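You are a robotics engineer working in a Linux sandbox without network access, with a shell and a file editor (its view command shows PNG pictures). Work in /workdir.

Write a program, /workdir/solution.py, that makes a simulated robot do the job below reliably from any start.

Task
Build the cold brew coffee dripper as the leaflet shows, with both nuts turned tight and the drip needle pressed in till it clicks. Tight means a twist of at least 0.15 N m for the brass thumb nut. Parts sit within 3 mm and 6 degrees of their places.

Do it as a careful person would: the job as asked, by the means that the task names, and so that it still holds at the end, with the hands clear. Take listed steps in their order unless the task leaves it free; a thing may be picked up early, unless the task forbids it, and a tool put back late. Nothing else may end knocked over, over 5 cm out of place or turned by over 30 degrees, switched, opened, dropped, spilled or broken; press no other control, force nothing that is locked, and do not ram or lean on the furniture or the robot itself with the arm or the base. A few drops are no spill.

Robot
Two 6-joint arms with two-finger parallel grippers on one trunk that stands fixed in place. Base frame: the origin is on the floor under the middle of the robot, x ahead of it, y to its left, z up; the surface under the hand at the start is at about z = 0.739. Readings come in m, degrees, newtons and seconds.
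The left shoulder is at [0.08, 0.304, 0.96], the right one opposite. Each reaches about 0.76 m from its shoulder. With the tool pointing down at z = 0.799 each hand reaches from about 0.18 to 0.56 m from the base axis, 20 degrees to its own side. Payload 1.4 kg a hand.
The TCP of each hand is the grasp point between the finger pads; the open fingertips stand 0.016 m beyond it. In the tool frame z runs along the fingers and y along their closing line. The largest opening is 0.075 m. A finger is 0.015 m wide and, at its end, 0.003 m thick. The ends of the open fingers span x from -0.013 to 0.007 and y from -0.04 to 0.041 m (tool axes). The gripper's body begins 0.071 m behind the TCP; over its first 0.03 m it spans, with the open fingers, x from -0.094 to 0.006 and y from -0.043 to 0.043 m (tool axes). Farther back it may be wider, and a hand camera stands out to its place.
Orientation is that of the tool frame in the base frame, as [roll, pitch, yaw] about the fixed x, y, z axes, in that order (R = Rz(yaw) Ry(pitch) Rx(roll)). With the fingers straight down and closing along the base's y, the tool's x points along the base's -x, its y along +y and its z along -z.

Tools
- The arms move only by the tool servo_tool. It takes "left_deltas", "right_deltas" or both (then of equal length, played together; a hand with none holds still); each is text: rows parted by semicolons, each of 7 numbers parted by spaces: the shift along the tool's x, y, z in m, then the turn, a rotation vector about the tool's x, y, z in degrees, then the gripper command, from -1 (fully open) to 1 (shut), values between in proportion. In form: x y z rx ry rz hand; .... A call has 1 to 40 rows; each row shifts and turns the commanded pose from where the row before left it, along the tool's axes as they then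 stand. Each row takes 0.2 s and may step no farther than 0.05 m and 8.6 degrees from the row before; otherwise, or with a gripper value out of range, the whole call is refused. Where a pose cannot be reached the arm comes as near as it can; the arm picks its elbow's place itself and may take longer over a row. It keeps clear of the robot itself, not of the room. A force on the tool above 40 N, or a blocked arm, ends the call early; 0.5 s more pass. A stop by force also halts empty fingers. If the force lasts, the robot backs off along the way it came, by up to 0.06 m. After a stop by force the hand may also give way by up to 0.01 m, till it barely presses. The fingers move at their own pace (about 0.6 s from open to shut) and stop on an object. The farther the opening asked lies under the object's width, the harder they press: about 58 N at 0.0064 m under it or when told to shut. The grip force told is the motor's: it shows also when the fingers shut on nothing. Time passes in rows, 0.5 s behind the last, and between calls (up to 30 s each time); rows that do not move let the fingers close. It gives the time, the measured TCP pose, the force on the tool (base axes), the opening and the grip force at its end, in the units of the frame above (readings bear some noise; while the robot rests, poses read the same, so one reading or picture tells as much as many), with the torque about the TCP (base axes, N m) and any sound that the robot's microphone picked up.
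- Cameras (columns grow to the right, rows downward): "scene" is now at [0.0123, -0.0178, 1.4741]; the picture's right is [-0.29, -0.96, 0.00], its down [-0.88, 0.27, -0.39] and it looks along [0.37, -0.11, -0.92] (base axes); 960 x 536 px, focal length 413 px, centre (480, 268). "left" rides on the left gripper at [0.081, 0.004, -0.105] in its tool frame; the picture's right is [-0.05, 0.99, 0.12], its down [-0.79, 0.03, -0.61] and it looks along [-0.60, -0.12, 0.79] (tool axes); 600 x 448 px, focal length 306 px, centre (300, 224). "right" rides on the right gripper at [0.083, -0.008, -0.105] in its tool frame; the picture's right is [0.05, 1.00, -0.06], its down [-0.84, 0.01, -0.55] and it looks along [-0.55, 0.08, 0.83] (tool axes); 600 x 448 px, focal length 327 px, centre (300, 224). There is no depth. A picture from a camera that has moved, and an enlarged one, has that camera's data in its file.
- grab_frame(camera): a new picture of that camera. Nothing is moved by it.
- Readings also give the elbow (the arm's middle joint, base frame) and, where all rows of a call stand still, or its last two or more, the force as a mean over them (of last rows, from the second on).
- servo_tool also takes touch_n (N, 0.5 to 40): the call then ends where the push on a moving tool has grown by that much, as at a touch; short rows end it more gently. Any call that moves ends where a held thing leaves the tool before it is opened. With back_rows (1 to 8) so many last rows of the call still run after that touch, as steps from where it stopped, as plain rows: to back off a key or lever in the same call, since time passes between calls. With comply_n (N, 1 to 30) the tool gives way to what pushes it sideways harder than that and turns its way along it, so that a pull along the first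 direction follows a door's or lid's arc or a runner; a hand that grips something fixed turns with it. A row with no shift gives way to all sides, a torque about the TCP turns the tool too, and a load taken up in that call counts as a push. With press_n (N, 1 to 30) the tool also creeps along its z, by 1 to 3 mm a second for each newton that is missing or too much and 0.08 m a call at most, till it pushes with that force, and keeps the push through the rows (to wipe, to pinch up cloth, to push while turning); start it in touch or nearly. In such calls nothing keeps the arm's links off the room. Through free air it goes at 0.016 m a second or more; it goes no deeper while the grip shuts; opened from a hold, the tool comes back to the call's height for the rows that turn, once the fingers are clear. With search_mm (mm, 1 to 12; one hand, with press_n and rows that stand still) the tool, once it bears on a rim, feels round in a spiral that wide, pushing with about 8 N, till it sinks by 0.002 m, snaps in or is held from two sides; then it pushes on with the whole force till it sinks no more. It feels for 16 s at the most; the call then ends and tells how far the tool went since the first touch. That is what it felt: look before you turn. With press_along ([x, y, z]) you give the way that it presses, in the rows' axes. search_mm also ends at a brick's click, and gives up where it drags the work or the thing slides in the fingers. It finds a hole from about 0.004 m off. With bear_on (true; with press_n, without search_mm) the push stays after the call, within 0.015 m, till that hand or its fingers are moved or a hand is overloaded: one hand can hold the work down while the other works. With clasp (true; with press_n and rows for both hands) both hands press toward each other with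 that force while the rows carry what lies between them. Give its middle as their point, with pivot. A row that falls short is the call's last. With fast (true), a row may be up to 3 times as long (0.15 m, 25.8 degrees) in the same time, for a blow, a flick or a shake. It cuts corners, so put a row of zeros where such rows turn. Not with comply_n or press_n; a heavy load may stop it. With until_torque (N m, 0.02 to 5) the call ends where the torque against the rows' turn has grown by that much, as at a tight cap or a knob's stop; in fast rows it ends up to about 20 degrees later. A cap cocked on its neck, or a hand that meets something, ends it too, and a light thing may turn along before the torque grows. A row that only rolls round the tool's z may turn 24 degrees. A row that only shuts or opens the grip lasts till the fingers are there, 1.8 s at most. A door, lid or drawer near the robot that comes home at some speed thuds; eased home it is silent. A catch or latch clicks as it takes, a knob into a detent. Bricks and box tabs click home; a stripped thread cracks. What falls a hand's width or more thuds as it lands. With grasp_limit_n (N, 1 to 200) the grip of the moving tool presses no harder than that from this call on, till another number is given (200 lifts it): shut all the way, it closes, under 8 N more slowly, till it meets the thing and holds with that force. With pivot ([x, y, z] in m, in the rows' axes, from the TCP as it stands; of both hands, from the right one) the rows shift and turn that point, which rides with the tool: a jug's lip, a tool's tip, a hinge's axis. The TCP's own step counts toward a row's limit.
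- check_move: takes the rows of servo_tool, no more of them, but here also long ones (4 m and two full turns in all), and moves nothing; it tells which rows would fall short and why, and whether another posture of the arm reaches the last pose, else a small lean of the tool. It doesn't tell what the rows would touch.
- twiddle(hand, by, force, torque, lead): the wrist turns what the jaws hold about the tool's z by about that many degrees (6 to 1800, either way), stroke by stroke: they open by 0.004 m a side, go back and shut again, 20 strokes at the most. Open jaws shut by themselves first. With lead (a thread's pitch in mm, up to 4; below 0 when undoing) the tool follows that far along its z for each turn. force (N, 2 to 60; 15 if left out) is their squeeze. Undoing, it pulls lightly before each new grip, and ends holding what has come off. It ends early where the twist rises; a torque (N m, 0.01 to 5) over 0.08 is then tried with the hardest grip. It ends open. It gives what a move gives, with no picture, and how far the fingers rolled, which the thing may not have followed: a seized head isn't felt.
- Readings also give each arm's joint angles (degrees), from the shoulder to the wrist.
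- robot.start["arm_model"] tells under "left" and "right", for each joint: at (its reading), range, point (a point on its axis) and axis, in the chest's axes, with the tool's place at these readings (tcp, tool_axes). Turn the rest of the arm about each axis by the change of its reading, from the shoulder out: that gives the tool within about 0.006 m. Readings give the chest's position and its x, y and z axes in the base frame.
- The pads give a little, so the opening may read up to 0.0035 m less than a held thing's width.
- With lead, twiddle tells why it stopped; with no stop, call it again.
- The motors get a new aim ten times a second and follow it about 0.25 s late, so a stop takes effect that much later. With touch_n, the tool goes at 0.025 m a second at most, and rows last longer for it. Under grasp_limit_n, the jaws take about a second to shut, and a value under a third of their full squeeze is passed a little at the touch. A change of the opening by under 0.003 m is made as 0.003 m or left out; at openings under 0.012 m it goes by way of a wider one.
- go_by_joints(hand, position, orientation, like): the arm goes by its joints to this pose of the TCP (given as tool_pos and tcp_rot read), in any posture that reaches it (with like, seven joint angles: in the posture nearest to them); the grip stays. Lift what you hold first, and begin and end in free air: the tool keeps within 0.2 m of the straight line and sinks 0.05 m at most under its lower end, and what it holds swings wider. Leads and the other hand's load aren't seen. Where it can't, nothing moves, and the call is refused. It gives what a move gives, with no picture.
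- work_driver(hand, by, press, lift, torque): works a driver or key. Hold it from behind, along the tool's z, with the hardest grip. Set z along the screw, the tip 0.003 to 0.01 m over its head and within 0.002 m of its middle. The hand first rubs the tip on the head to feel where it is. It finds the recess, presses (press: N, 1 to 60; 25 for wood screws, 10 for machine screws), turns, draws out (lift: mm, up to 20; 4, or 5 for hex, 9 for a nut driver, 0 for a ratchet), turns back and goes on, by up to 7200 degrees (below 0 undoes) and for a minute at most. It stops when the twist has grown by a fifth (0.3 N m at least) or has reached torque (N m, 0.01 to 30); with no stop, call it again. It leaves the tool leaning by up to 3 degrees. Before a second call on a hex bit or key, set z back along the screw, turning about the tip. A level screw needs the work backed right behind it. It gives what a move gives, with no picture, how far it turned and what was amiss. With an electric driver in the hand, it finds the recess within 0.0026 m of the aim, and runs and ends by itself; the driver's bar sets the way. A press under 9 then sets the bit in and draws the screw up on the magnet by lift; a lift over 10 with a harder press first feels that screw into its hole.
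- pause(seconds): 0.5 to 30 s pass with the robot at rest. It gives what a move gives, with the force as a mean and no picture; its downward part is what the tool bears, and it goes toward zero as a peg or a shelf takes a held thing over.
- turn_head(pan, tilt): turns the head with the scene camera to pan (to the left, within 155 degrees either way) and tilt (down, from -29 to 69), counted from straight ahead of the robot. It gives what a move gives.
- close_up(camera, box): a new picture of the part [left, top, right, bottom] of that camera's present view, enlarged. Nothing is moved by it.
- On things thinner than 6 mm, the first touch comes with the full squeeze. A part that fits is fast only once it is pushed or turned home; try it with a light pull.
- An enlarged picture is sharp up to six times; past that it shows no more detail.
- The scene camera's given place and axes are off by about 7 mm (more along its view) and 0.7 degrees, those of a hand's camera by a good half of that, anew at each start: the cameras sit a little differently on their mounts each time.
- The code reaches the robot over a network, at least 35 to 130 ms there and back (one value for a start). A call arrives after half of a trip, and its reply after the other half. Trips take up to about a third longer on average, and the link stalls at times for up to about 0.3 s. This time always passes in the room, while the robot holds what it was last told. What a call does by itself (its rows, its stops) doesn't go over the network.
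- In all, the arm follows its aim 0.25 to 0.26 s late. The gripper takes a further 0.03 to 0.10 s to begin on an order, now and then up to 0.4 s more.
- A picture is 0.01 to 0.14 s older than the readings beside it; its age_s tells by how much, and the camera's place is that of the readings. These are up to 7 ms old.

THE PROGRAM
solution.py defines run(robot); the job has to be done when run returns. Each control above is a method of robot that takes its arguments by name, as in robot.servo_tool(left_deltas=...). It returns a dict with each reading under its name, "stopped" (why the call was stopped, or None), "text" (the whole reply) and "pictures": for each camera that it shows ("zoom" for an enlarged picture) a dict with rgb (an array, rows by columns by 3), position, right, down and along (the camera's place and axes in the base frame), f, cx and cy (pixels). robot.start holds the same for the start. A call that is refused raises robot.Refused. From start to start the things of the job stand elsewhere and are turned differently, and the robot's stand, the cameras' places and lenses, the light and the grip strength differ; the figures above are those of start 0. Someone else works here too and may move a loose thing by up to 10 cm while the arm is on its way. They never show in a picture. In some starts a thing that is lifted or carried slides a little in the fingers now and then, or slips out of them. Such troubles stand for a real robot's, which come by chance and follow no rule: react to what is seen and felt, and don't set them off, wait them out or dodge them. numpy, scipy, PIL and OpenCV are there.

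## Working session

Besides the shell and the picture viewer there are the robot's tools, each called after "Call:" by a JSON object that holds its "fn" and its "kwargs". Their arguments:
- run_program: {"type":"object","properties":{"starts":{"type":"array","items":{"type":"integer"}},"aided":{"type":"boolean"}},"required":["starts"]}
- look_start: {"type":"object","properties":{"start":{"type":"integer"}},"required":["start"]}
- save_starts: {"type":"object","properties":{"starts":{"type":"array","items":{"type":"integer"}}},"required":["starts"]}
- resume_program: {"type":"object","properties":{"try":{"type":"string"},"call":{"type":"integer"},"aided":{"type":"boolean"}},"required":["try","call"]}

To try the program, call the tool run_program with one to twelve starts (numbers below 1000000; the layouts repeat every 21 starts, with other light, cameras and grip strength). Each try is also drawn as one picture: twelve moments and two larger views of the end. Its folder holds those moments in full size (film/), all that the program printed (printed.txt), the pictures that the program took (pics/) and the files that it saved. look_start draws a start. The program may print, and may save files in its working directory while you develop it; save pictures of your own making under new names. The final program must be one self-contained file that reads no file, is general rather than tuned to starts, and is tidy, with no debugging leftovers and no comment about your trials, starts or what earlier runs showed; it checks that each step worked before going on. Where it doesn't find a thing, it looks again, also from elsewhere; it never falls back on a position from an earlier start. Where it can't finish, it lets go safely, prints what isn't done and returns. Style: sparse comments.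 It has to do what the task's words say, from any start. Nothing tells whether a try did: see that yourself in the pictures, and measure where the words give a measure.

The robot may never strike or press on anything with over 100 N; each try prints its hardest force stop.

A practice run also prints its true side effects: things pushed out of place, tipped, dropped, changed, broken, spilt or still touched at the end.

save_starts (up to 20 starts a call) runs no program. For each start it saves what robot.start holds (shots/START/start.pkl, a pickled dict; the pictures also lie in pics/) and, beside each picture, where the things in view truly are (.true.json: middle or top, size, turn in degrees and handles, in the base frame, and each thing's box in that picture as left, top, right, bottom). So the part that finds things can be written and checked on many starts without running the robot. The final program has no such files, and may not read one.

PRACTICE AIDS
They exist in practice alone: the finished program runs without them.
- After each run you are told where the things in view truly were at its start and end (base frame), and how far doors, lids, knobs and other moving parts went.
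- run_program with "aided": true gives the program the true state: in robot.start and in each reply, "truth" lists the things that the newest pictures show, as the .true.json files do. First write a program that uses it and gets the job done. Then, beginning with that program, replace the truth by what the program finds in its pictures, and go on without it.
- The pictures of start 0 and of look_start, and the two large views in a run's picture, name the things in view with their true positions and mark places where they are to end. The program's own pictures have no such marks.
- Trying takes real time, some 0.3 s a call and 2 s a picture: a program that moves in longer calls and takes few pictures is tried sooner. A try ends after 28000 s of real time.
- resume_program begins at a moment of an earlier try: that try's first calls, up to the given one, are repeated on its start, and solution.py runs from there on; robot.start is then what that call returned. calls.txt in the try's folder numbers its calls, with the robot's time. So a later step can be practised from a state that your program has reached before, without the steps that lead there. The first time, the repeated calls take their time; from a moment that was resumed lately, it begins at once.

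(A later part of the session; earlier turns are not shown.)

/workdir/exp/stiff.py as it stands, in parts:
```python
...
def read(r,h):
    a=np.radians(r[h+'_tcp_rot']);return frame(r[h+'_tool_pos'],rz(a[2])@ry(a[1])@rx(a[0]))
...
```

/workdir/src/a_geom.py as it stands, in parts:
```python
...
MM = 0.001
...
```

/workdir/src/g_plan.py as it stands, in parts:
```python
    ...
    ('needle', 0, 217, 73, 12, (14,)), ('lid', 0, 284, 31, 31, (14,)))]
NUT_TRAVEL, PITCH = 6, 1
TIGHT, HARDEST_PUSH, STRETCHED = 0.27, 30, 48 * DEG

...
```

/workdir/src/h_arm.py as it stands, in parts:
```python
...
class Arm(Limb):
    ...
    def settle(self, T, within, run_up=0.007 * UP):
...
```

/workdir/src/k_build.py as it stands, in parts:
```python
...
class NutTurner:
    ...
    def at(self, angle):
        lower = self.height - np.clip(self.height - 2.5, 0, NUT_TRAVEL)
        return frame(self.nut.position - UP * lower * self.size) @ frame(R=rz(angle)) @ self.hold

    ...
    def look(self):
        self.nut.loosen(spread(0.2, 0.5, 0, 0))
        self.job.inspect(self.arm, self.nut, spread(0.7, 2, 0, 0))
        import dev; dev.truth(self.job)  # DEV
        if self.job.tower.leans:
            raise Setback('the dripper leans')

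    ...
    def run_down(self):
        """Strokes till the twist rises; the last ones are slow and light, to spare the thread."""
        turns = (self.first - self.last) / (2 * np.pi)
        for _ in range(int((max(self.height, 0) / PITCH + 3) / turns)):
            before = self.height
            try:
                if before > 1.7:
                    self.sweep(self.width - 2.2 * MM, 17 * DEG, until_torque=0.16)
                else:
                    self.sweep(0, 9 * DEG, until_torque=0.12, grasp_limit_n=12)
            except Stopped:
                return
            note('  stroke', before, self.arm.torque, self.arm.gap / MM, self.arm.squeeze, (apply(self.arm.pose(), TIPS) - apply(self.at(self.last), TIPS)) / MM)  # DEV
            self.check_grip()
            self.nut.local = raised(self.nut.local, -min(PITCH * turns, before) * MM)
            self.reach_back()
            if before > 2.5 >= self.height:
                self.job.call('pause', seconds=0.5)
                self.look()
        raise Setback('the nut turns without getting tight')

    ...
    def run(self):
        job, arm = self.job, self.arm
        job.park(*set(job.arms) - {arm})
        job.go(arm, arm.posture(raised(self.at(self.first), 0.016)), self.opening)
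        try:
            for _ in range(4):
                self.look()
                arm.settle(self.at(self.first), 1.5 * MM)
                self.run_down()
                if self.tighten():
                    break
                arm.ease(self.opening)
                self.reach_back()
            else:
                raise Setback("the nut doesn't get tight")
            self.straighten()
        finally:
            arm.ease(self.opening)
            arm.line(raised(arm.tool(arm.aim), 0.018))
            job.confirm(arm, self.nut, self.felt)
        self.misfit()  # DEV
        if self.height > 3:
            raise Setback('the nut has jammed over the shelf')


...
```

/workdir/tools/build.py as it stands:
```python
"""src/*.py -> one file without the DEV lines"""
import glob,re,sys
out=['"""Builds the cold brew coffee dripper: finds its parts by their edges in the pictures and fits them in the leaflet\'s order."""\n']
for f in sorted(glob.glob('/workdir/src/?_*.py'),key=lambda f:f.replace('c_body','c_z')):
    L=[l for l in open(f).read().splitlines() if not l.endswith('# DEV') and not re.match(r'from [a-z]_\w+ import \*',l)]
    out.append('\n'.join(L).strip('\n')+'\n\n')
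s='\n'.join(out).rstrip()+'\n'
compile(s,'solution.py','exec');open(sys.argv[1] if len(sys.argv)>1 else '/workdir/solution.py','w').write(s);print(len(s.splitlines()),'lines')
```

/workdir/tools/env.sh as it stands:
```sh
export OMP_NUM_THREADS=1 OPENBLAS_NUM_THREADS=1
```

```bash
cd /workdir && . tools/env.sh && python - <<'E'
s=open('src/k_build.py').read()
old="""            for _ in range(4):
                self.look()
                arm.settle(self.at(self.first), 1.5 * MM)
                self.run_down()
"""
new="""            for again in range(4):
                self.look()
                arm.settle(self.at(self.first), 1.5 * MM)
                if again or self.height > NEARLY_DOWN:
                    self.run_down()
"""
assert old in s
s=s.replace(old,new)
s=s.replace("if before > 1.7:","if before > NEARLY_DOWN:")
s=s.replace("until_torque=0.12, grasp_limit_n=12)","until_torque=0.12, grasp_limit_n=15)")
open('src/k_build.py','w').write(s)
s=open('src/g_plan.py').read()
s=s.replace("NUT_TRAVEL, PITCH = 6, 1\n","NUT_TRAVEL, NEARLY_DOWN, PITCH = 6, 1.7, 1\n")
open('src/g_plan.py','w').write(s)
E
cat exp/mock.py | head -70
for f in runs/05[589]_*/say.txt; do grep -B12 "screw " $f | grep "seated" | tail -n 3 | awk '{print $6}' | tr -d ']' | tr '\n' ' '; grep -A6 "screw " $f | grep seated | awk '{print "A"$6}' | tr -d ']' | tr '\n' ' ' ; done
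```

```text
"""Kinematic stand-in for the robot, with perfect sight: tests planning and routing."""
import sys; sys.path[:0]=['/workdir/exp','/workdir/tools','/workdir/src']
from mkw import *
from k_build import *
import dev,time,traceback
from scipy.spatial.transform import Rotation
class Fake:
    def __init__(s,w):
        s.w=w;s.T={h:a.read.copy() for h,a in w.arms.items()};s.g={h:.075 for h in SIDE};s.t=0;s.n=0;s.job=None;s.width=.024;s.low=9
    def true(s,h):
        a=s.w.arms[h];q=inverse(h,s.T[h]);return a.tool(q+a.error(a.levers_at(q)))
    def reply(s):
        r=dict(stopped=None,text='',heard='click' if max(abs(a.trim[1]) for a in s.w.arms.values())>.002 else '')
        for h in SIDE: r.update({h+'_tool_pos':s.T[h][:3,3].copy(),h+'_tcp_rot':Rotation.from_matrix(s.T[h][:3,:3]).as_euler('xyz',degrees=True),h+'_finger_gap':s.g[h],h+'_grip_force':9,h+'_contact_force':[0,0,0],h+'_ft_torque':[0,0,0],h+'_joint angles':0})
        return r
    def servo_tool(s,**kw):
        s.n+=1;s.t+=.6
        if kw.get('grasp_limit_n')==12: return dict(s.reply(),stopped='torque')
        for h in SIDE:
            for row in kw[h+'_deltas'].split(';') if h+'_deltas' in kw else ():
                v=np.array(row.split(),float);assert norm(v[:3])<=.05 and norm(v[3:6])<=8.6*(3 if kw.get('fast') else 1) and abs(v[6])<=1
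                s.T[h]=s.T[h]@frame(v[:3],rot(v[3:6]*DEG));s.g[h]=(1-v[6])*.0375;s.t+=.2
                if v[6]==1: s.g[h]=s.width-.001
        return s.reply()
    def go_by_joints(s,**kw): return s.reply()
    class Refused(Exception): pass
    def pause(s,**kw): return s.reply()
class Mock(Builder):
    def __init__(s,lay):
        w=s.world=true_world(lay);s.robot=Fake(w);s.arms=list(w.arms.values());s.heard='';s.setbacks=0
        for a in s.arms: a.__class__=Arm;a.levers=a.levers_at(a.q);a.squeeze=0;a.connect(s.call)
        s.base,s.built=w.one('base'),[];s.tower=Tower(s.base)
        setup(s)
    def pictures(s,*a): return []
    close_up=pictures
    def sight(s,*a,**k): return True
    def tell_ends_apart(s,*a): pass
    def take_hold(s,t,g): s.robot.width=g.width;return Builder.take_hold(s,t,g)
    def drag(s,t,arm,tool,way):
        s.drags=getattr(s,'drags',0)+1
        if s.drags>3: raise KeyError('drags')
        T=t.pose();Builder.drag(s,t,arm,tool,way);r=(apply(tool,TIPS)-t.middle)[:2];rho=t.shape.reach*.55
        t.lay(frame(t.middle+way*.8,rz((r[0]*way[1]-r[1]*way[0])/(r@r+rho**2)*.7))@shifted(T,-t.middle),np.zeros(6));note('plan drag','%d,%d,%d'%(*t.middle[:2]/MM,np.arctan2(*t.pose()[1::-1,2])/DEG))
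    def search(s):
        s.park(*s.arms)
        for t in s.world.things:
            if t.lost and t.last is not None: t.lay(t.last,np.zeros(6))
        if s.setbacks>2: raise KeyError('too many setbacks')
import os
def setup(j):
    w=j.world;dx=float(os.environ.get('DX',0))*MM;rng=np.random.default_rng(int(os.environ.get('SEED',0))+int(j.base.position[0]*1e5))
    for a in j.arms: w.belief.x[a.footing]=(dx,0,0,0,-1.2*DEG,0)
    for kind in os.environ.get('TOPPLE','').split():
        t=w.one(kind);S=toppled(kind,w.scale)
        for _ in range(300):
            T=frame((rng.uniform(.25,.62),rng.uniform(-.5,.5),w.table),rz(rng.uniform(0,7)))@S[rng.integers(len(S))]
            P=apply(T,t.shape.skin*w.scale)
            if Room(w,j.arms[0],[t],True).gaps(with_radii(P,0.)).min()>.006 and w.inside_table(P).min()>0: break
        t.lay(T,np.zeros(6))
Arm.twisting=property(lambda s:.3)
class FF:
    views=[]
    def support(s): return (1,100)
World.fit=lambda s,*a:FF();World.outcome=lambda s,f:s.belief.x;dev.sighted=lambda *a:None
def one(lay):
    dev.OUT=open(f'/tmp/mock_{lay}.txt','w');dev.checkpoint=lambda j:None;t0=time.time();j=Mock(lay);e=''
    try:
        for _ in STEPS: j.do_step()
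        j.stand_back()
    except KeyError as x: e=str(x)
0.13 0.16 A0.51 A0.15 0.28 0.55 A0.54 A0.58 -0.21 -0.12 A0.25 A-0.79 0.17 0.25 A0.5 A0.21 0.19 0.32 A0.59 A0.09 -0.01 0.11 A-0.02 A-0.2 0.55 0.94 A0.95 A1.23 0.06 -5.4 -0.08 A0.78 A0.13 A-5.61 A-0.18 0.17 -0.19 A-0.1 A-0.35 -0.63 -0.91 A-1.09 A-1.03 -0.07 -0.02 A-0.29 A-0.11 0.32 1. A1.12 A0.95 -0.35 0.04 A-0.33 A0.07 -0.12 0.09 A0.12 A0.1 0.58 0.89 A0.91 A1.29 0.21 0.46 A0.55 A0.68 -0.38 -0.13 A-0.55 A-0.46 0.82 -5.78 0.48 A0.98 A-5.77 A0.74 0.29 0.27 A0.42 A0.49 0.64 -5.69 0.27 A0.72 A-5.55 A0.39 -0.5 -0.29 A-0.54 A-0.56 0.42 0.98 A1.18 A1.2 0.19 0.42 A0.29 A0.48 0.16 0.07 A0.2 A0.09 
```

```bash
cd /workdir && cat runs/060_start583/calls.txt | awk '{printf "%s:%s:%s ", $1,$2,substr($4,1,2)} END{print ""}' | fold -w 230 | tail -22; ls runs/060_start583/film; ls runs/060_start583/pics | tail -5; cat tools/track2.py
```

```text
.6:se 315:475.7:cl 316:475.8:cl 317:480.2:se 318:480.2:cl 319:481.3:se 320:484.4:se 321:485.4:se 322:487.4:se 323:487.4:cl 324:487.5:cl 325:493.5:se 326:493.5:cl 327:493.6:cl 328:495.5:se 329:497.4:se 330:497.5:cl 331:497.6:cl 332
:500.4:se 333:500.5:cl 334:500.6:cl 335:502.9:se 336:504.5:se 337:505.9:se 338:507.1:se 339:508.7:se 340:508.8:cl 341:508.9:cl 342:510.4:se 343:512.4:se 344:512.5:cl 345:512.5:cl 346:515.1:se 347:515.2:cl 348:515.2:cl 349:517.6:se
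 350:519.2:se 351:520.3:se 352:521.5:se 353:523.0:se 354:523.1:cl 355:523.2:cl 356:524.7:se 357:526.6:se 358:526.7:cl 359:526.8:cl 360:529.3:se 361:529.4:cl 362:529.4:cl 363:532.0:se 364:532.0:cl 365:532.1:cl 366:534.2:se 367:535.
8:se 368:537.2:se 369:538.7:se 370:540.7:se 371:540.8:cl 372:540.8:cl 373:547.3:se 374:551.9:se 375:551.9:cl 376:552.0:cl 377:553.3:se 378:555.6:se 379:556.6:se 380:558.0:se 381:563.9:se 382:564.0:cl 383:564.1:cl 384:565.8:se 385:
567.8:se 386:567.8:cl 387:567.9:cl 388:570.5:se 389:570.6:cl 390:570.6:cl 391:572.8:se 392:574.4:se 393:576.0:se 394:577.3:se 395:578.9:se 396:580.2:se 397:580.3:cl 398:580.4:cl 399:586.8:se 400:586.9:cl 401:586.9:cl 402:588.2:se 
403:590.8:se 404:592.7:se 405:593.7:se 406:595.1:se 407:601.1:se 408:601.1:cl 409:601.2:cl 410:602.9:se 411:604.9:se 412:604.9:cl 413:605.0:cl 414:607.3:se 415:607.4:cl 416:607.5:cl 417:609.6:se 418:610.8:se 419:612.4:se 420:613.9
:se 421:614.0:cl 422:614.0:cl 423:618.5:se 424:618.6:cl 425:618.7:cl 426:621.1:se 427:625.3:se 428:628.3:se 429:632.5:se 430:635.3:se 431:639.5:se 432:642.3:se 433:646.6:se 434:649.4:se 435:653.6:se 436:656.5:se 437:660.7:se 438:6
63.7:se 439:667.9:se 440:670.6:se 441:674.8:se 442:677.8:se 443:681.9:se 444:684.7:se 445:689.0:se 446:692.1:se 447:696.4:se 448:699.2:se 449:703.4:se 450:707.0:se 451:711.1:se 452:714.3:se 453:715.4:pa 454:715.5:cl 455:720.1:se 4
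56:723.3:se 457:727.4:se 458:730.5:se 459:731.6:pa 460:731.6:cl 461:736.1:se 462:739.8:se 463:743.9:se 464:746.7:se 465:750.9:se 466:753.6:se 467:760.0:se 468:762.8:se 469:768.5:se 470:769.2:go 471:770.0:go 472:770.8:se 473:771.7:
se 474:772.7:se 475:773.6:se 476:774.6:se 477:775.6:se 478:776.5:se 479:777.5:se 480:778.5:se 481:779.5:se 482:780.6:se 483:780.7:cl 484:780.8:cl 485:783.3:se 486:784.5:se 487:784.5:cl 488:784.6:cl 489:786.4:se 490:787.6:se 491:78
7.6:cl 492:787.7:cl 493:790.1:se 494:791.3:se 495:791.3:cl 496:797.2:se 497:797.3:cl 498:797.4:cl 499:798.7:se 500:801.1:se 501:803.0:se 502:804.0:se 503:805.4:se 504:810.7:se 505:810.8:cl 506:810.8:cl 507:812.7:se 508:814.6:se 50
9:814.7:cl 510:814.8:cl 511:817.2:se 512:817.2:cl 513:817.3:cl 514:819.5:se 515:820.7:se 516:822.6:se 517:824.0:se 518:824.0:cl 519:824.1:cl 520:830.6:se 521:836.2:se 522:836.3:cl 523:836.4:cl 524:838.8:se 525:840.8:se 526:844.1:s
e 527:847.3:se 528:850.5:se 529:853.7:se 530:857.0:se 531:860.2:se 532:864.9:se 533:868.0:se 534:871.6:se 535:874.8:se 536:879.1:se 537:882.3:se 538:885.5:se 539:888.6:se 540:892.4:se 541:895.6:se 542:900.2:se 543:903.3:se 544:906
.7:se 545:909.9:se 546:910.9:pa 547:911.0:cl 548:911.1:cl 549:916.6:se 550:919.7:se 551:924.3:se 552:927.6:se 553:934.5:se 554:937.8:se 555:944.8:se 556:948.0:se 557:955.7:se 558:958.9:se 559:964.5:se 560:965.3:go 561:966.0:go 562
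:966.8:se 563:967.8:se 564:968.7:se 565:969.7:se 566:970.6:se 567:971.6:se 568:972.6:se 569:973.6:se 570:974.7:se 571:974.8:cl 572:974.9:cl 573:976.6:se 574:977.8:se 575:977.9:cl 576:978.0:cl 577:980.0:se 578:981.2:se 579:981.2:cl
 580:981.3:cl 581:987.2:se 582:987.2:cl 583:987.3:cl 584:988.5:se 585:991.3:se 586:992.8:se 587:994.1:se 588:999.6:se 589:999.7:cl 590:999.8:cl 591:1001.7:se 592:1003.6:se 593:1003.7:cl 594:1003.8:cl 595:1006.8:se 596:1006.9:cl 59
7:1007.0:cl 598:1009.9:se 599:1011.4:se 600:1013.0:se 601:1014.6:se 602:1016.6:se 603:1018.6:se 604:1018.7:cl 605:1018.7:cl 606:1024.1:se 607:1024.2:cl 608:1024.2:cl 609:1025.5:pa 610:1026.3:go 611:1027.1:go 612:1031.3:se 613:1031
.4:gr 614:1031.5:cl 615:1031.6:cl 616:1031.7:cl 617:1031.8:cl 618:1031.8:cl 619:1031.9:cl 620:1032.6:cl 621:1037.4:se 622:1037.4:cl 623:1037.5:cl 624:1038.6:se 625:1041.4:se 626:1043.3:se 627:1045.3:se 628:1046.3:se 629:1048.5:se 
630:1048.5:cl 631:1048.6:cl 632:1054.8:se 633:1054.9:cl 634:1055.0:cl 635:1056.5:se 636:1059.7:se 637:1059.7:cl 638:1059.8:cl 639:1062.3:se 640:1062.4:cl 641:1062.5:cl 642:1064.8:se 643:1066.4:se 644:1066.4:cl 645:1066.5:cl 646:10
68.3:se 647:1069.5:se 648:1070.7:se 649:1071.8:se 650:1073.4:se 651:1075.2:se 652:1075.4:cl 653:1075.4:cl 654:1082.3:se 655:1082.4:cl 656:1083.4:se 657:1085.9:se 658:1087.8:se 659:1089.8:se 660:1091.4:se 661:1092.7:se 662:1098.4:s
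e 663:1098.5:cl 664:1098.6:cl 665:1100.1:se 666:1102.1:se 667:1102.2:cl 668:1102.2:cl 669:1104.7:se 670:1104.8:cl 671:1104.8:cl 672:1107.8:se 673:1107.8:cl 674:1107.9:cl 675:1110.0:se 676:1111.5:se 677:1113.2:se 678:1114.8:se 679:
1116.6:se 680:1118.1:se 681:1119.5:se 682:1119.6:cl 683:1119.7:cl 684:1126.6:se 
00_0s.png
01_46s.png
02_96s.png
03_140s.png
04_200s.png
05_280s.png
06_346s.png
07_493s.png
08_689s.png
09_854s.png
10_1000s.png
11_1127s.png
727_zoom.png
735_zoom.json
735_zoom.png
736_zoom.json
736_zoom.png
"""track2.py run x y z half first last [step]: the same spot in all pictures of all cameras"""
import sys,glob,json,cv2,numpy as np
d=sys.argv[1];p=np.array(sys.argv[2:5],float);half=float(sys.argv[5]);a,b=int(sys.argv[6]),int(sys.argv[7]);ims=[];S=int(__import__("os").environ.get("S",220));W=1540//S
only=__import__("os").environ.get("ONLY","")
for f in sorted(glob.glob(d+'/pics/*.json')):
    if 'true' in f: continue
    n=int(f.split('/')[-1].split('_')[0]);j=json.load(open(f))
    if not a<=n<=b or only=='hand' and j['position'][2]>1.4 or only=='scene' and j['position'][2]<1.4: continue
    v=np.array([j['right'],j['down'],j['along']])@(p-j['position']);u=v[:2]/v[2]*j['f']+(j['cx'],j['cy']);r=half/v[2]*j['f']
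    im=cv2.imread(f[:-4]+'png')
    if not(v[2]>0 and 0<u[0]<im.shape[1] and 0<u[1]<im.shape[0]): continue
    k=S/2/r;im=cv2.warpAffine(im,np.array([[k,0,S/2-k*u[0]],[0,k,S/2-k*u[1]]]),(S,S),flags=cv2.INTER_CUBIC)
    im=(255*(im/255.)**.7).astype(np.uint8);cv2.putText(im,str(n),(3,16),0,.55,(0,255,255),2);ims.append(im)
ims=ims[::int(sys.argv[8]) if len(sys.argv)>8 else 1];print(len(ims))
while len(ims)%W: ims.append(ims[0]*0)
cv2.imwrite('/workdir/pics/m.png',np.vstack([np.hstack(ims[k:k+W]) for k in range(0,len(ims),W)]))
```

```bash
cd /workdir && . tools/env.sh && sed -i "s/kw.get('grasp_limit_n')==12/kw.get('grasp_limit_n')==15/" exp/mock.py && (timeout 100 python exp/mock.py 13 | tail -2 | cut -c1-200 & timeout 100 python exp/mock.py 14 | tail -2 | cut -c1-200; wait); python tools/build.py && python -c "import solution" && diff solution.py exp/clean_060.py; cp solution.py exp/clean_062.py; cp -r src bak/src062; grep -n "dev\b\|note(\|DEV" solution.py | head
```

```text
13 built 17 sim 740 calls 339 cpu 23 
14 built 17 sim 758 calls 343 cpu 31 
       plan nut 10.4 left [-66. 64. 58. 58. -0. 100.] lean 0 0 [0. 0. 1. 0.4 0. 0.74]
2789 lines
1126c1126
< WORK_AREA, LEAFLET_WIDTH = np.array([(0.16, -0.85), (0.86, 0.85)]), 0.44
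---
> WORK_AREA = np.array([(0.16, -0.85), (0.86, 0.85)])
1171a1172,1179
> def best_run(rows):
>     """The sum, row, start and end of the stretch that adds up to most."""
>     sums = rows.cumsum(1)
>     gains = sums - np.minimum.accumulate(sums, 1)
>     row, end = np.unravel_index(gains.argmax(), gains.shape)
>     return gains[row, end], row, sums[row, :end + 1].argmin(), end
> 
> 
1390c1398
<         """Its foot is the straight line where paper begins, and its sides are where the paper over that line ends."""
---
>         """Its foot is the straight line where paper begins, and it reaches as far aside as the paper over that line."""
1397,1399c1405,1406
<             sums = np.cumsum((onset - 0.2) * (1.7 - far[2:-2, 0]) ** 2, 1)
<             best_runs = np.max(sums - np.minimum.accumulate(sums, 1), 1)
<             found.append((best_runs.max(), yaw, P[best_runs.argmax() + 2]))
---
>             gain, row, _, _ = best_run((onset - 0.2) * (1.7 - far[2:-2, 0]) ** 2)
>             found.append((gain, yaw, P[row + 2]))
1402,1405c1409,1410
<         paper = np.percentile(self.lookup(self.likeness('leaflet'), apply(back, sheet)), 70, axis=0)
<         ending = np.cumsum(paper - 0.45) + np.convolve(paper, np.repeat((-2, 2, 0), (5, 5, 1)), 'same')
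<         gains = (ending - ending[:, None]) * (np.abs((aside.T - aside) / LEAFLET_WIDTH - 1) < 0.15)
<         a, b = np.unravel_index(gains.argmax(), gains.shape)
---
>         paper = np.percentile(self.lookup(self.likeness('leaflet'), apply(back, sheet)), [70], axis=0)
>         _, _, a, b = best_run(paper - 0.45)
1407c1412
<             world.own_sizes['leaflet'] = norm(foot[b] - foot[a]) / LEAFLET_WIDTH
---
>             world.own_sizes['leaflet'] = np.clip(norm(foot[b] - foot[a]) / 0.44, 0.85, 1.15)
1495c1500
< NUT_TRAVEL, NEARLY_DOWN, PITCH = 6, 1.7, 1
---
> NUT_TRAVEL, PITCH = 6, 1
2348c2353
<                 if before > NEARLY_DOWN:
---
>                 if before > 1.7:
2351c2356
<                     self.sweep(0, 9 * DEG, until_torque=0.12, grasp_limit_n=15)
---
>                     self.sweep(0, 9 * DEG, until_torque=0.12, grasp_limit_n=12)
2395c2400
<             for again in range(4):
---
>             for _ in range(4):
2398,2399c2403
<                 if again or self.height > NEARLY_DOWN:
<                     self.run_down()
---
>                 self.run_down()
```

Call:
{"fn": "run_program", "kwargs": {"starts": [580,581,591,592,593,594,595,596,597,598,599,600], "aided": false}}

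```text
start 580: the program ran to its end; ended at 1059 s after 637 calls; force stops 0; side effects: none; picture: runs/062_start580/film.png
truly, at the start (base frame, m): dripper base middle [0.343, 0.011, 0.754], turned -166.0 degrees; long post middle [0.594, 0.275, 0.822], turned 70.0 degrees; short post middle [0.578, 0.234, 0.803], turned -100.0 degrees; long post middle [0.609, 0.316, 0.822], turned -102.0 degrees; short post middle [0.563, 0.193, 0.803], turned -107.0 degrees; dripper shelf middle [0.498, -0.173, 0.762], turned 18.0 degrees; dripper shelf middle [0.513, -0.275, 0.76], turned 0.0 degrees; cork cup middle [0.411, -0.341, 0.757], turned 167.0 degrees; coffee beaker middle [0.492, 0.483, 0.783], turned 6.0 degrees; beaker funnel middle [0.355, 0.3, 0.753], turned 179.0 degrees; amber grounds glass middle [0.689, 0.436, 0.772], turned 39.0 degrees; steel filter middle [0.314, 0.209, 0.766], turned 77.0 degrees; shower dish middle [0.64, -0.038, 0.75], turned 69.0 degrees; blue water flask middle [0.786, 0.307, 0.779], turned -76.0 degrees; flask lid middle [0.484, 0.39, 0.75], turned -108.0 degrees; brass thumb nut middle [0.537, 0.106, 0.75], turned -44.0 degrees
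truly, at the end (base frame, m): dripper base middle [0.343, 0.011, 0.754], turned -166.0 degrees; long post middle [0.276, -0.006, 0.828], turned 12.0 degrees; short post middle [0.276, -0.006, 0.933], turned -170.0 degrees; short post middle [0.41, 0.027, 0.933], turned -170.0 degrees; dripper shelf middle [0.343, 0.011, 0.885], turned 14.0 degrees; dripper shelf middle [0.343, 0.011, 0.962], turned 14.0 degrees; cork cup middle [0.343, 0.011, 0.769], turned -130.0 degrees; coffee beaker middle [0.344, 0.012, 0.798], turned -62.0 degrees; beaker funnel middle [0.344, 0.013, 0.842], turned 133.0 degrees; amber grounds glass middle [0.343, 0.01, 0.893], turned -15.0 degrees; steel filter middle [0.343, 0.01, 0.891], turned 66.0 degrees; shower dish middle [0.343, 0.011, 0.926], turned 92.0 degrees; blue water flask middle [0.343, 0.01, 0.982], turned -122.0 degrees; flask lid middle [0.343, 0.01, 1.021], turned -166.0 degrees; brass thumb nut middle [0.41, 0.027, 0.974], turned -165.0 degrees; brass thumb nut middle [0.276, -0.006, 0.974], turned 124.0 degrees
The dripper is built.

start 581: the program ran to its end; ended at 1075 s after 655 calls; force stops 0; side effects: none; picture: runs/062_start581/film.png
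truly, at the start (base frame, m): dripper base middle [0.251, 0.052, 0.75], turned 41.0 degrees; long post middle [0.57, 0.303, 0.822], turned 64.0 degrees; short post middle [0.553, 0.259, 0.802], turned -14.0 degrees; long post middle [0.587, 0.347, 0.822], turned 165.0 degrees; short post middle [0.537, 0.215, 0.802], turned 69.0 degrees; dripper shelf middle [0.459, -0.161, 0.751], turned -4.0 degrees; dripper shelf middle [0.47, -0.243, 0.757], turned -5.0 degrees; cork cup middle [0.289, 0.242, 0.753], turned -169.0 degrees; coffee beaker middle [0.771, 0.388, 0.78], turned -89.0 degrees; beaker funnel middle [0.475, 0.49, 0.749], turned -15.0 degrees; amber grounds glass middle [0.282, 0.389, 0.769], turned -111.0 degrees; steel filter middle [0.478, 0.313, 0.762], turned -23.0 degrees; shower dish middle [0.456, 0.123, 0.746], turned -169.0 degrees; blue water flask middle [0.293, -0.239, 0.776], turned -40.0 degrees; flask lid middle [0.401, -0.423, 0.745], turned 77.0 degrees; brass thumb nut middle [0.228, -0.177, 0.745], turned -85.0 degrees
truly, at the end (base frame, m): dripper base middle [0.251, 0.052, 0.75], turned 41.0 degrees; long post middle [0.195, 0.004, 0.83], turned -50.0 degrees; short post middle [0.195, 0.004, 0.942], turned -143.0 degrees; long post middle [0.306, 0.101, 0.83], turned 129.0 degrees; short post middle [0.306, 0.101, 0.942], turned 37.0 degrees; dripper shelf middle [0.251, 0.052, 0.972], turned 41.0 degrees; dripper shelf middle [0.251, 0.052, 0.89], turned 41.0 degrees; cork cup middle [0.25, 0.052, 0.765], turned 152.0 degrees; coffee beaker middle [0.251, 0.051, 0.797], turned -164.0 degrees; beaker funnel middle [0.251, 0.051, 0.844], turned -92.0 degrees; amber grounds glass middle [0.251, 0.052, 0.899], turned 174.0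 degrees; steel filter middle [0.252, 0.051, 0.897], turned -78.0 degrees; shower dish middle [0.252, 0.052, 0.935], turned 162.0 degrees; blue water flask middle [0.251, 0.053, 0.994], turned -39.0 degrees; flask lid middle [0.251, 0.053, 1.036], turned 158.0 degrees; brass thumb nut middle [0.306, 0.101, 0.986], turned -171.0 degrees
The dripper is built.

start 591: the program ran to its end; ended at 1085 s after 662 calls; force stops 0; side effects: none; picture: runs/062_start591/film.png
truly, at the start (base frame, m): dripper base middle [0.414, 0.225, 0.752], turned -99.0 degrees; long post middle [0.571, 0.521, 0.818], turned 96.0 degrees; long post middle [0.568, 0.564, 0.818], turned -167.0 degrees; short post middle [0.578, 0.435, 0.8], turned 84.0 degrees; dripper shelf middle [0.437, 0.076, 0.76], turned 154.0 degrees; dripper shelf middle [0.433, -0.058, 0.76], turned 0.0 degrees; cork cup middle [0.261, 0.57, 0.755], turned 171.0 degrees; coffee beaker middle [0.393, 0.367, 0.78], turned 24.0 degrees; beaker funnel middle [0.643, -0.036, 0.751], turned 33.0 degrees; amber grounds glass middle [0.452, 0.402, 0.769], turned 154.0 degrees; steel filter middle [0.582, 0.275, 0.763], turned -39.0 degrees; shower dish middle [0.339, 0.52, 0.748], turned 106.0 degrees; blue water flask middle [0.592, 0.18, 0.776], turned 140.0 degrees; flask lid middle [0.566, -0.245, 0.747], turned -30.0 degrees; brass thumb nut middle [0.28, -0.034, 0.748], turned -11.0 degrees; brass thumb nut middle [0.341, -0.242, 0.748], turned 17.0 degrees
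truly, at the end (base frame, m): dripper base middle [0.414, 0.225, 0.752], turned -99.0 degrees; long post middle [0.404, 0.159, 0.825], turned 79.0 degrees; short post middle [0.424, 0.292, 0.927], turned 167.0 degrees; long post middle [0.424, 0.292, 0.825], turned 169.0 degrees; short post middle [0.404, 0.158, 0.927], turned 77.0 degrees; dripper shelf middle [0.414, 0.225, 0.88], turned -99.0 degrees; dripper shelf middle [0.414, 0.225, 0.955], turned 81.0 degrees; cork cup middle [0.414, 0.226, 0.766], turned 106.0 degrees; coffee beaker middle [0.414, 0.227, 0.795], turned 1.0 degrees; beaker funnel middle [0.414, 0.227, 0.838], turned 64.0 degrees; amber grounds glass middle [0.415, 0.225, 0.888], turned 128.0 degrees; steel filter middle [0.415, 0.224, 0.886], turned -19.0 degrees; shower dish middle [0.415, 0.224, 0.921], turned 56.0 degrees; blue water flask middle [0.414, 0.225, 0.975], turned 171.0 degrees; flask lid middle [0.414, 0.225, 1.013], turned 68.0 degrees; brass thumb nut middle [0.404, 0.158, 0.968], turned -33.0 degrees
The dripper is built.

start 592: the program ran to its end; ended at 1068 s after 654 calls; force stops 0; side effects: none; picture: runs/062_start592/film.png
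truly, at the start (base frame, m): dripper base middle [0.427, -0.089, 0.761], turned -152.0 degrees; long post middle [0.607, 0.18, 0.828], turned -3.0 degrees; short post middle [0.609, 0.137, 0.81], turned 92.0 degrees; long post middle [0.605, 0.224, 0.828], turned 92.0 degrees; short post middle [0.611, 0.093, 0.81], turned 103.0 degrees; dripper shelf middle [0.577, -0.223, 0.769], turned 176.0 degrees; dripper shelf middle [0.602, -0.329, 0.769], turned -17.0 degrees; cork cup middle [0.413, 0.379, 0.764], turned 114.0 degrees; coffee beaker middle [0.597, 0.378, 0.789], turned -179.0 degrees; beaker funnel middle [0.399, 0.055, 0.76], turned 62.0 degrees; amber grounds glass middle [0.252, 0.335, 0.779], turned -116.0 degrees; steel filter middle [0.406, 0.141, 0.773], turned -161.0 degrees; shower dish middle [0.341, -0.506, 0.757], turned 48.0 degrees; blue water flask middle [0.505, -0.42, 0.785], turned 75.0 degrees; flask lid middle [0.294, 0.026, 0.756], turned 46.0 degrees; brass thumb nut middle [0.575, -0.423, 0.756], turned 60.0 degrees
truly, at the end (base frame, m): dripper base middle [0.427, -0.089, 0.761], turned -152.0 degrees; long post middle [0.488, -0.057, 0.835], turned -64.0 degrees; short post middle [0.366, -0.122, 0.94], turned 24.0 degrees; long post middle [0.366, -0.122, 0.835], turned 26.0 degrees; short post middle [0.488, -0.057, 0.94], turned 24.0 degrees; dripper shelf middle [0.427, -0.089, 0.969], turned -152.0 degrees; dripper shelf middle [0.427, -0.089, 0.892], turned 28.0 degrees; cork cup middle [0.426, -0.089, 0.775], turned 55.0 degrees; coffee beaker middle [0.427, -0.09, 0.804], turned 125.0 degrees; beaker funnel middle [0.426, -0.09, 0.848], turned 44.0 degrees; amber grounds glass middle [0.427, -0.09, 0.9], turned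 112.0 degrees; steel filter middle [0.427, -0.09, 0.898], turned 177.0 degrees; shower dish middle [0.428, -0.09, 0.933], turned 111.0 degrees; blue water flask middle [0.428, -0.09, 0.989], turned 120.0 degrees; flask lid middle [0.428, -0.09, 1.028], turned 20.0 degrees; brass thumb nut middle [0.488, -0.057, 0.981], turned 62.0 degrees
The dripper is built.

start 593: the program ran to its end; ended at 1098 s after 666 calls; force stops 0; side effects: none; picture: runs/062_start593/film.png
truly, at the start (base frame, m): dripper base middle [0.447, -0.061, 0.755], turned -99.0 degrees; long post middle [0.633, 0.191, 0.821], turned 95.0 degrees; short post middle [0.642, 0.149, 0.803], turned 112.0 degrees; long post middle [0.624, 0.233, 0.821], turned -165.0 degrees; short post middle [0.652, 0.107, 0.803], turned 14.0 degrees; dripper shelf middle [0.567, -0.21, 0.763], turned 162.0 degrees; dripper shelf middle [0.562, -0.324, 0.763], turned -175.0 degrees; cork cup middle [0.254, -0.321, 0.758], turned 163.0 degrees; coffee beaker middle [0.527, 0.156, 0.783], turned 31.0 degrees; beaker funnel middle [0.579, 0.013, 0.754], turned 150.0 degrees; amber grounds glass middle [0.613, -0.052, 0.773], turned 19.0 degrees; steel filter middle [0.381, 0.279, 0.767], turned -72.0 degrees; shower dish middle [0.395, 0.357, 0.752], turned 37.0 degrees; blue water flask middle [0.512, 0.285, 0.779], turned -147.0 degrees; flask lid middle [0.305, 0.119, 0.751], turned 91.0 degrees; brass thumb nut middle [0.402, -0.457, 0.751], turned -91.0 degrees
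truly, at the end (base frame, m): dripper base middle [0.447, -0.061, 0.755], turned -99.0 degrees; long post middle [0.458, 0.005, 0.828], turned 78.0 degrees; short post middle [0.436, -0.128, 0.931], turned 76.0 degrees; long post middle [0.436, -0.128, 0.828], turned 170.0 degrees; short post middle [0.458, 0.006, 0.931], turned -14.0 degrees; dripper shelf middle [0.447, -0.061, 0.959], turned -99.0 degrees; dripper shelf middle [0.447, -0.061, 0.884], turned -99.0 degrees; cork cup middle [0.447, -0.062, 0.769], turned -175.0 degrees; coffee beaker middle [0.448, -0.062, 0.798], turned 0.0 degrees; beaker funnel middle [0.447, -0.062, 0.841], turned 139.0 degrees; amber grounds glass middle [0.447, -0.062, 0.892], turned 11.0 degrees; steel filter middle [0.446, -0.061, 0.889], turned -110.0 degrees; shower dish middle [0.446, -0.061, 0.924], turned -13.0 degrees; blue water flask middle [0.448, -0.061, 0.979], turned 171.0 degrees; flask lid middle [0.447, -0.061, 1.017], turned 63.0 degrees; brass thumb nut middle [0.436, -0.128, 0.971], turned -102.0 degrees
The dripper is built.

start 594: the program ran to its end; ended at 1251 s after 650 calls; force stops 0; side effects: none; picture: runs/062_start594/film.png
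truly, at the start (base frame, m): dripper base middle [0.502, 0.082, 0.761], turned 18.0 degrees; long post middle [0.589, 0.378, 0.836], turned -2.0 degrees; short post middle [0.586, 0.329, 0.815], turned -105.0 degrees; long post middle [0.593, 0.426, 0.836], turned 177.0 degrees; short post middle [0.582, 0.281, 0.815], turned 5.0 degrees; dripper shelf middle [0.447, -0.09, 0.763], turned -16.0 degrees; dripper shelf middle [0.435, -0.182, 0.768], turned -25.0 degrees; cork cup middle [0.271, 0.3, 0.764], turned -158.0 degrees; coffee beaker middle [0.41, 0.282, 0.792], turned 23.0 degrees; beaker funnel middle [0.196, -0.018, 0.76], turned 12.0 degrees; amber grounds glass middle [0.71, 0.478, 0.781], turned -52.0 degrees; steel filter middle [0.571, -0.125, 0.774], turned -152.0 degrees; shower dish middle [0.273, 0.444, 0.757], turned -29.0 degrees; blue water flask middle [0.365, 0.389, 0.788], turned 168.0 degrees; flask lid middle [0.316, 0.154, 0.756], turned 84.0 degrees; brass thumb nut middle [0.293, -0.044, 0.756], turned -75.0 degrees
truly, at the end (base frame, m): dripper base middle [0.502, 0.082, 0.761], turned 18.0 degrees; long post middle [0.43, 0.058, 0.843], turned -74.0 degrees; short post middle [0.574, 0.105, 0.958], turned -166.0 degrees; long post middle [0.574, 0.105, 0.843], turned 106.0 degrees; short post middle [0.43, 0.058, 0.958], turned -76.0 degrees; dripper shelf middle [0.502, 0.082, 0.99], turned 18.0 degrees; dripper shelf middle [0.502, 0.082, 0.906], turned 18.0 degrees; cork cup middle [0.502, 0.082, 0.777], turned -124.0 degrees; coffee beaker middle [0.502, 0.081, 0.809], turned 0.0 degrees; amber grounds glass middle [0.501, 0.082, 0.915], turned -94.0 degrees; shower dish middle [0.501, 0.082, 0.951], turned -44.0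 degrees; blue water flask middle [0.503, 0.082, 1.013], turned 110.0 degrees; flask lid middle [0.504, 0.082, 1.055], turned 103.0 degrees; brass thumb nut middle [0.43, 0.058, 1.004], turned -49.0 degrees; drip needle middle [0.503, 0.082, 1.029], turned 132.0 degrees
The dripper is built.

start 595: the program ran to its end; ended at 1330 s after 749 calls; force stops 0; side effects: none; picture: runs/062_start595/film.png
truly, at the start (base frame, m): dripper base middle [0.503, 0.043, 0.753], turned 120.0 degrees; long post middle [0.596, 0.278, 0.821], turned -27.0 degrees; short post middle [0.595, 0.225, 0.802], turned -19.0 degrees; long post middle [0.611, 0.32, 0.821], turned -27.0 degrees; short post middle [0.568, 0.195, 0.802], turned 71.0 degrees; dripper shelf middle [0.521, -0.164, 0.761], turned -170.0 degrees; dripper shelf middle [0.507, -0.266, 0.761], turned 43.0 degrees; cork cup middle [0.427, 0.297, 0.756], turned 7.0 degrees; coffee beaker middle [0.371, 0.473, 0.782], turned -4.0 degrees; beaker funnel middle [0.407, 0.217, 0.752], turned 175.0 degrees; amber grounds glass middle [0.33, 0.128, 0.771], turned 165.0 degrees; steel filter middle [0.642, -0.108, 0.765], turned 42.0 degrees; shower dish middle [0.483, -0.384, 0.75], turned -148.0 degrees; blue water flask middle [0.255, 0.34, 0.778], turned 82.0 degrees; flask lid middle [0.604, 0.46, 0.749], turned -125.0 degrees; brass thumb nut middle [0.343, -0.007, 0.749], turned 37.0 degrees
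truly, at the end (base frame, m): dripper base middle [0.503, 0.043, 0.753], turned 120.0 degrees; long post middle [0.468, 0.103, 0.828], turned -63.0 degrees; short post middle [0.468, 0.103, 0.933], turned -64.0 degrees; long post middle [0.538, -0.016, 0.828], turned -61.0 degrees; short post middle [0.538, -0.016, 0.933], turned 27.0 degrees; dripper shelf middle [0.503, 0.043, 0.885], turned 120.0 degrees; dripper shelf middle [0.503, 0.044, 0.961], turned 120.0 degrees; cork cup middle [0.503, 0.044, 0.768], turned -39.0 degrees; coffee beaker middle [0.503, 0.044, 0.797], turned -64.0 degrees; beaker funnel middle [0.504, 0.044, 0.841], turned 160.0 degrees; amber grounds glass middle [0.503, 0.043, 0.893], turned -178.0 degrees; steel filter middle [0.503, 0.043, 0.89], turned 60.0 degrees; shower dish middle [0.503, 0.042, 0.926], turned -86.0 degrees; blue water flask middle [0.503, 0.044, 0.982], turned 47.0 degrees; flask lid middle [0.503, 0.044, 1.021], turned -172.0 degrees; brass thumb nut middle [0.538, -0.016, 0.974], turned -177.0 degrees
The dripper is built.

start 596: the program ran to its end; ended at 994 s after 610 calls; force stops 0; side effects: none; picture: runs/062_start596/film.png
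truly, at the start (base frame, m): dripper base middle [0.345, 0.289, 0.757], turned 2.0 degrees; long post middle [0.565, 0.423, 0.833], turned -98.0 degrees; short post middle [0.566, 0.373, 0.812], turned -79.0 degrees; long post middle [0.565, 0.472, 0.833], turned -8.0 degrees; short post middle [0.566, 0.324, 0.812], turned -100.0 degrees; dripper shelf middle [0.332, 0.026, 0.758], turned 5.0 degrees; dripper shelf middle [0.334, -0.084, 0.764], turned -5.0 degrees; cork cup middle [0.566, 0.238, 0.761], turned 109.0 degrees; coffee beaker middle [0.529, 0.169, 0.789], turned -148.0 degrees; beaker funnel middle [0.495, 0.586, 0.756], turned -107.0 degrees; amber grounds glass middle [0.448, 0.46, 0.777], turned 2.0 degrees; steel filter middle [0.301, 0.396, 0.77], turned -53.0 degrees; shower dish middle [0.639, 0.589, 0.753], turned -153.0 degrees; blue water flask middle [0.6, -0.222, 0.785], turned 40.0 degrees; flask lid middle [0.588, 0.054, 0.752], turned 135.0 degrees; brass thumb nut middle [0.512, -0.064, 0.752], turned -74.0 degrees
truly, at the end (base frame, m): dripper base middle [0.345, 0.289, 0.757], turned 2.0 degrees; long post middle [0.268, 0.286, 0.84], turned -180.0 degrees; short post middle [0.267, 0.286, 0.958], turned -92.0 degrees; long post middle [0.421, 0.292, 0.84], turned 0.0 degrees; short post middle [0.421, 0.292, 0.958], turned -92.0 degrees; dripper shelf middle [0.344, 0.289, 0.99], turned 2.0 degrees; dripper shelf middle [0.344, 0.289, 0.904], turned 2.0 degrees; cork cup middle [0.344, 0.288, 0.773], turned 23.0 degrees; coffee beaker middle [0.344, 0.287, 0.806], turned -134.0 degrees; beaker funnel middle [0.343, 0.287, 0.855], turned -128.0 degrees; amber grounds glass middle [0.344, 0.289, 0.913], turned -22.0 degrees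; steel filter middle [0.344, 0.289, 0.91], turned -92.0 degrees; shower dish middle [0.345, 0.289, 0.95], turned 178.0 degrees; blue water flask middle [0.344, 0.289, 1.013], turned 95.0 degrees; flask lid middle [0.344, 0.29, 1.056], turned 158.0 degrees; brass thumb nut middle [0.267, 0.286, 1.004], turned 137.0 degrees
The dripper is built.

start 597: the program ran to its end; ended at 1059 s after 640 calls; force stops 0; side effects: none; picture: runs/062_start597/film.png
truly, at the start (base frame, m): dripper base middle [0.489, 0.151, 0.761], turned 175.0 degrees; long post middle [0.564, 0.423, 0.836], turned 88.0 degrees; short post middle [0.563, 0.375, 0.815], turned -81.0 degrees; long post middle [0.566, 0.472, 0.836], turned -94.0 degrees; short post middle [0.562, 0.326, 0.815], turned -81.0 degrees; dripper shelf middle [0.477, -0.018, 0.768], turned 6.0 degrees; dripper shelf middle [0.48, -0.117, 0.764], turned -2.0 degrees; cork cup middle [0.222, 0.352, 0.764], turned 135.0 degrees; coffee beaker middle [0.39, 0.458, 0.792], turned 79.0 degrees; beaker funnel middle [0.43, 0.355, 0.759], turned -41.0 degrees; amber grounds glass middle [0.627, -0.283, 0.781], turned -32.0 degrees; steel filter middle [0.449, 0.67, 0.774], turned 156.0 degrees; shower dish middle [0.321, -0.025, 0.757], turned -112.0 degrees; blue water flask middle [0.309, 0.298, 0.788], turned -23.0 degrees; flask lid middle [0.267, 0.523, 0.756], turned -157.0 degrees; brass thumb nut middle [0.617, -0.14, 0.756], turned -92.0 degrees
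truly, at the end (base frame, m): dripper base middle [0.489, 0.151, 0.761], turned 175.0 degrees; long post middle [0.413, 0.157, 0.843], turned 83.0 degrees; short post middle [0.565, 0.144, 0.959], turned -99.0 degrees; long post middle [0.565, 0.144, 0.843], turned -97.0 degrees; short post middle [0.413, 0.157, 0.959], turned -99.0 degrees; dripper shelf middle [0.489, 0.151, 0.906], turned -5.0 degrees; dripper shelf middle [0.489, 0.151, 0.991], turned -5.0 degrees; cork cup middle [0.489, 0.15, 0.777], turned 143.0 degrees; coffee beaker middle [0.488, 0.15, 0.809], turned 34.0 degrees; beaker funnel middle [0.488, 0.15, 0.858], turned -70.0 degrees; amber grounds glass middle [0.49, 0.151, 0.915], turned 13.0 degrees; steel filter middle [0.49, 0.151, 0.912], turned 92.0 degrees; shower dish middle [0.49, 0.151, 0.952], turned -80.0 degrees; blue water flask middle [0.489, 0.15, 1.013], turned 4.0 degrees; flask lid middle [0.49, 0.151, 1.056], turned 167.0 degrees; brass thumb nut middle [0.565, 0.144, 1.005], turned -56.0 degrees
The dripper is built.

start 598: the program ran to its end; ended at 542 s after 409 calls; force stops 0; side effects: none; picture: runs/062_start598/film.png
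truly, at the start (base frame, m): dripper base middle [0.499, 0.187, 0.762], turned -100.0 degrees; long post middle [0.521, 0.414, 0.828], turned 0.0 degrees; short post middle [0.524, 0.371, 0.809], turned -75.0 degrees; long post middle [0.518, 0.456, 0.828], turned -94.0 degrees; short post middle [0.527, 0.328, 0.809], turned -89.0 degrees; dripper shelf middle [0.474, 0.042, 0.771], turned -155.0 degrees; dripper shelf middle [0.495, -0.088, 0.771], turned -12.0 degrees; cork cup middle [0.426, 0.514, 0.765], turned 32.0 degrees; coffee beaker middle [0.309, 0.403, 0.789], turned -149.0 degrees; beaker funnel middle [0.632, 0.194, 0.761], turned 25.0 degrees; amber grounds glass middle [0.332, 0.174, 0.779], turned 13.0 degrees; steel filter middle [0.744, -0.163, 0.773], turned -123.0 degrees; shower dish middle [0.55, 0.64, 0.758], turned -176.0 degrees; blue water flask middle [0.634, 0.295, 0.786], turned -126.0 degrees; flask lid middle [0.671, 0.0, 0.757], turned 40.0 degrees; brass thumb nut middle [0.659, -0.102, 0.757], turned -60.0 degrees
truly, at the end (base frame, m): dripper base middle [0.499, 0.187, 0.762], turned -100.0 degrees; long post middle [0.511, 0.253, 0.834], turned -9.0 degrees; short post middle [0.522, 0.371, 0.809], turned -76.0 degrees; long post middle [0.487, 0.12, 0.834], turned 170.0 degrees; short post middle [0.525, 0.328, 0.809], turned -90.0 degrees; dripper shelf middle [0.499, 0.186, 0.89], turned 80.0 degrees; dripper shelf middle [0.495, -0.088, 0.771], turned -12.0 degrees; cork cup middle [0.499, 0.186, 0.776], turned -57.0 degrees; coffee beaker middle [0.5, 0.185, 0.804], turned 174.0 degrees; beaker funnel middle [0.5, 0.185, 0.847], turned -25.0 degrees; amber grounds glass middle [0.499, 0.186, 0.898], turned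 22.0 degrees; steel filter middle [0.819, -0.228, 0.773], turned -128.0 degrees; shower dish middle [0.55, 0.64, 0.758], turned -176.0 degrees; blue water flask middle [0.634, 0.295, 0.786], turned -126.0 degrees; flask lid middle [0.671, 0.0, 0.757], turned 40.0 degrees; brass thumb nut middle [0.659, -0.102, 0.757], turned -60.0 degrees
Stopped, as the filter is out of reach. Not done: filter, dish, short, short, shelf, nut, nut, flask, needle, lid

start 599: the program ran to its end; ended at 1077 s after 620 calls; force stops 0; side effects: none; picture: runs/062_start599/film.png
truly, at the start (base frame, m): dripper base middle [0.347, -0.034, 0.748], turned -42.0 degrees; long post middle [0.558, 0.13, 0.82], turned 107.0 degrees; short post middle [0.572, 0.084, 0.8], turned -84.0 degrees; long post middle [0.545, 0.175, 0.82], turned -66.0 degrees; short post middle [0.585, 0.039, 0.8], turned 12.0 degrees; dripper shelf middle [0.444, -0.22, 0.757], turned 20.0 degrees; dripper shelf middle [0.435, -0.345, 0.757], turned 16.0 degrees; cork cup middle [0.372, 0.188, 0.751], turned 174.0 degrees; coffee beaker middle [0.3, 0.194, 0.778], turned -69.0 degrees; beaker funnel middle [0.371, 0.351, 0.746], turned -131.0 degrees; amber grounds glass middle [0.565, -0.153, 0.767], turned -80.0 degrees; steel filter middle [0.73, -0.386, 0.76], turned -129.0 degrees; shower dish middle [0.576, 0.368, 0.744], turned -93.0 degrees; blue water flask middle [0.52, -0.011, 0.774], turned -118.0 degrees; flask lid middle [0.587, -0.441, 0.743], turned -104.0 degrees; brass thumb nut middle [0.578, -0.234, 0.743], turned -79.0 degrees
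truly, at the end (base frame, m): dripper base middle [0.347, -0.034, 0.748], turned -43.0 degrees; long post middle [0.293, 0.016, 0.828], turned 45.0 degrees; short post middle [0.402, -0.084, 0.94], turned -137.0 degrees; long post middle [0.402, -0.084, 0.828], turned -44.0 degrees; short post middle [0.293, 0.016, 0.94], turned -47.0 degrees; dripper shelf middle [0.347, -0.034, 0.971], turned -43.0 degrees; dripper shelf middle [0.347, -0.034, 0.889], turned -43.0 degrees; cork cup middle [0.348, -0.035, 0.763], turned 144.0 degrees; coffee beaker middle [0.347, -0.035, 0.795], turned -95.0 degrees; beaker funnel middle [0.346, -0.035, 0.842], turned 170.0 degrees; amber grounds glass middle [0.348, -0.035, 0.897], turned -54.0 degrees; steel filter middle [0.348, -0.034, 0.895], turned -143.0 degrees; shower dish middle [0.348, -0.034, 0.933], turned -150.0 degrees; blue water flask middle [0.348, -0.034, 0.993], turned -134.0 degrees; flask lid middle [0.348, -0.034, 1.034], turned -47.0 degrees; brass thumb nut middle [0.293, 0.016, 0.984], turned -81.0 degrees
The dripper is built.

start 600: the program ran to its end; ended at 1081 s after 627 calls; force stops 0; side effects: none; picture: runs/062_start600/film.png
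truly, at the start (base frame, m): dripper base middle [0.305, 0.124, 0.751], turned -169.0 degrees; long post middle [0.605, 0.34, 0.823], turned -14.0 degrees; short post middle [0.6, 0.294, 0.803], turned -175.0 degrees; long post middle [0.609, 0.386, 0.823], turned 90.0 degrees; short post middle [0.595, 0.247, 0.803], turned 74.0 degrees; dripper shelf middle [0.442, -0.051, 0.758], turned -40.0 degrees; dripper shelf middle [0.439, -0.148, 0.758], turned -41.0 degrees; cork cup middle [0.482, 0.298, 0.754], turned 90.0 degrees; coffee beaker middle [0.522, 0.135, 0.781], turned 47.0 degrees; beaker funnel middle [0.398, 0.414, 0.75], turned 151.0 degrees; amber grounds glass middle [0.781, 0.349, 0.77], turned 148.0 degrees; steel filter middle [0.397, 0.293, 0.763], turned 22.0 degrees; shower dish middle [0.596, 0.556, 0.747], turned -139.0 degrees; blue water flask middle [0.309, -0.314, 0.777], turned -28.0 degrees; flask lid middle [0.559, -0.297, 0.746], turned 169.0 degrees; brass thumb nut middle [0.496, -0.245, 0.746], turned -70.0 degrees
truly, at the end (base frame, m): dripper base middle [0.305, 0.124, 0.751], turned -169.0 degrees; long post middle [0.376, 0.138, 0.83], turned -81.0 degrees; short post middle [0.233, 0.11, 0.941], turned 97.0 degrees; long post middle [0.233, 0.11, 0.83], turned 10.0 degrees; short post middle [0.376, 0.138, 0.941], turned 97.0 degrees; dripper shelf middle [0.305, 0.124, 0.971], turned 11.0 degrees; dripper shelf middle [0.305, 0.124, 0.89], turned 11.0 degrees; cork cup middle [0.305, 0.124, 0.766], turned 39.0 degrees; coffee beaker middle [0.305, 0.124, 0.797], turned 31.0 degrees; beaker funnel middle [0.306, 0.124, 0.844], turned 96.0 degrees; amber grounds glass middle [0.305, 0.124, 0.899], turned 44.0 degrees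; shower dish middle [0.305, 0.124, 0.934], turned 152.0 degrees; blue water flask middle [0.305, 0.124, 0.993], turned -26.0 degrees; flask lid middle [0.305, 0.124, 1.034], turned -131.0 degrees; brass thumb nut middle [0.233, 0.11, 0.984], turned -83.0 degrees; brass thumb nut middle [0.376, 0.138, 0.984], turned -147.0 degrees
The dripper is built.
```

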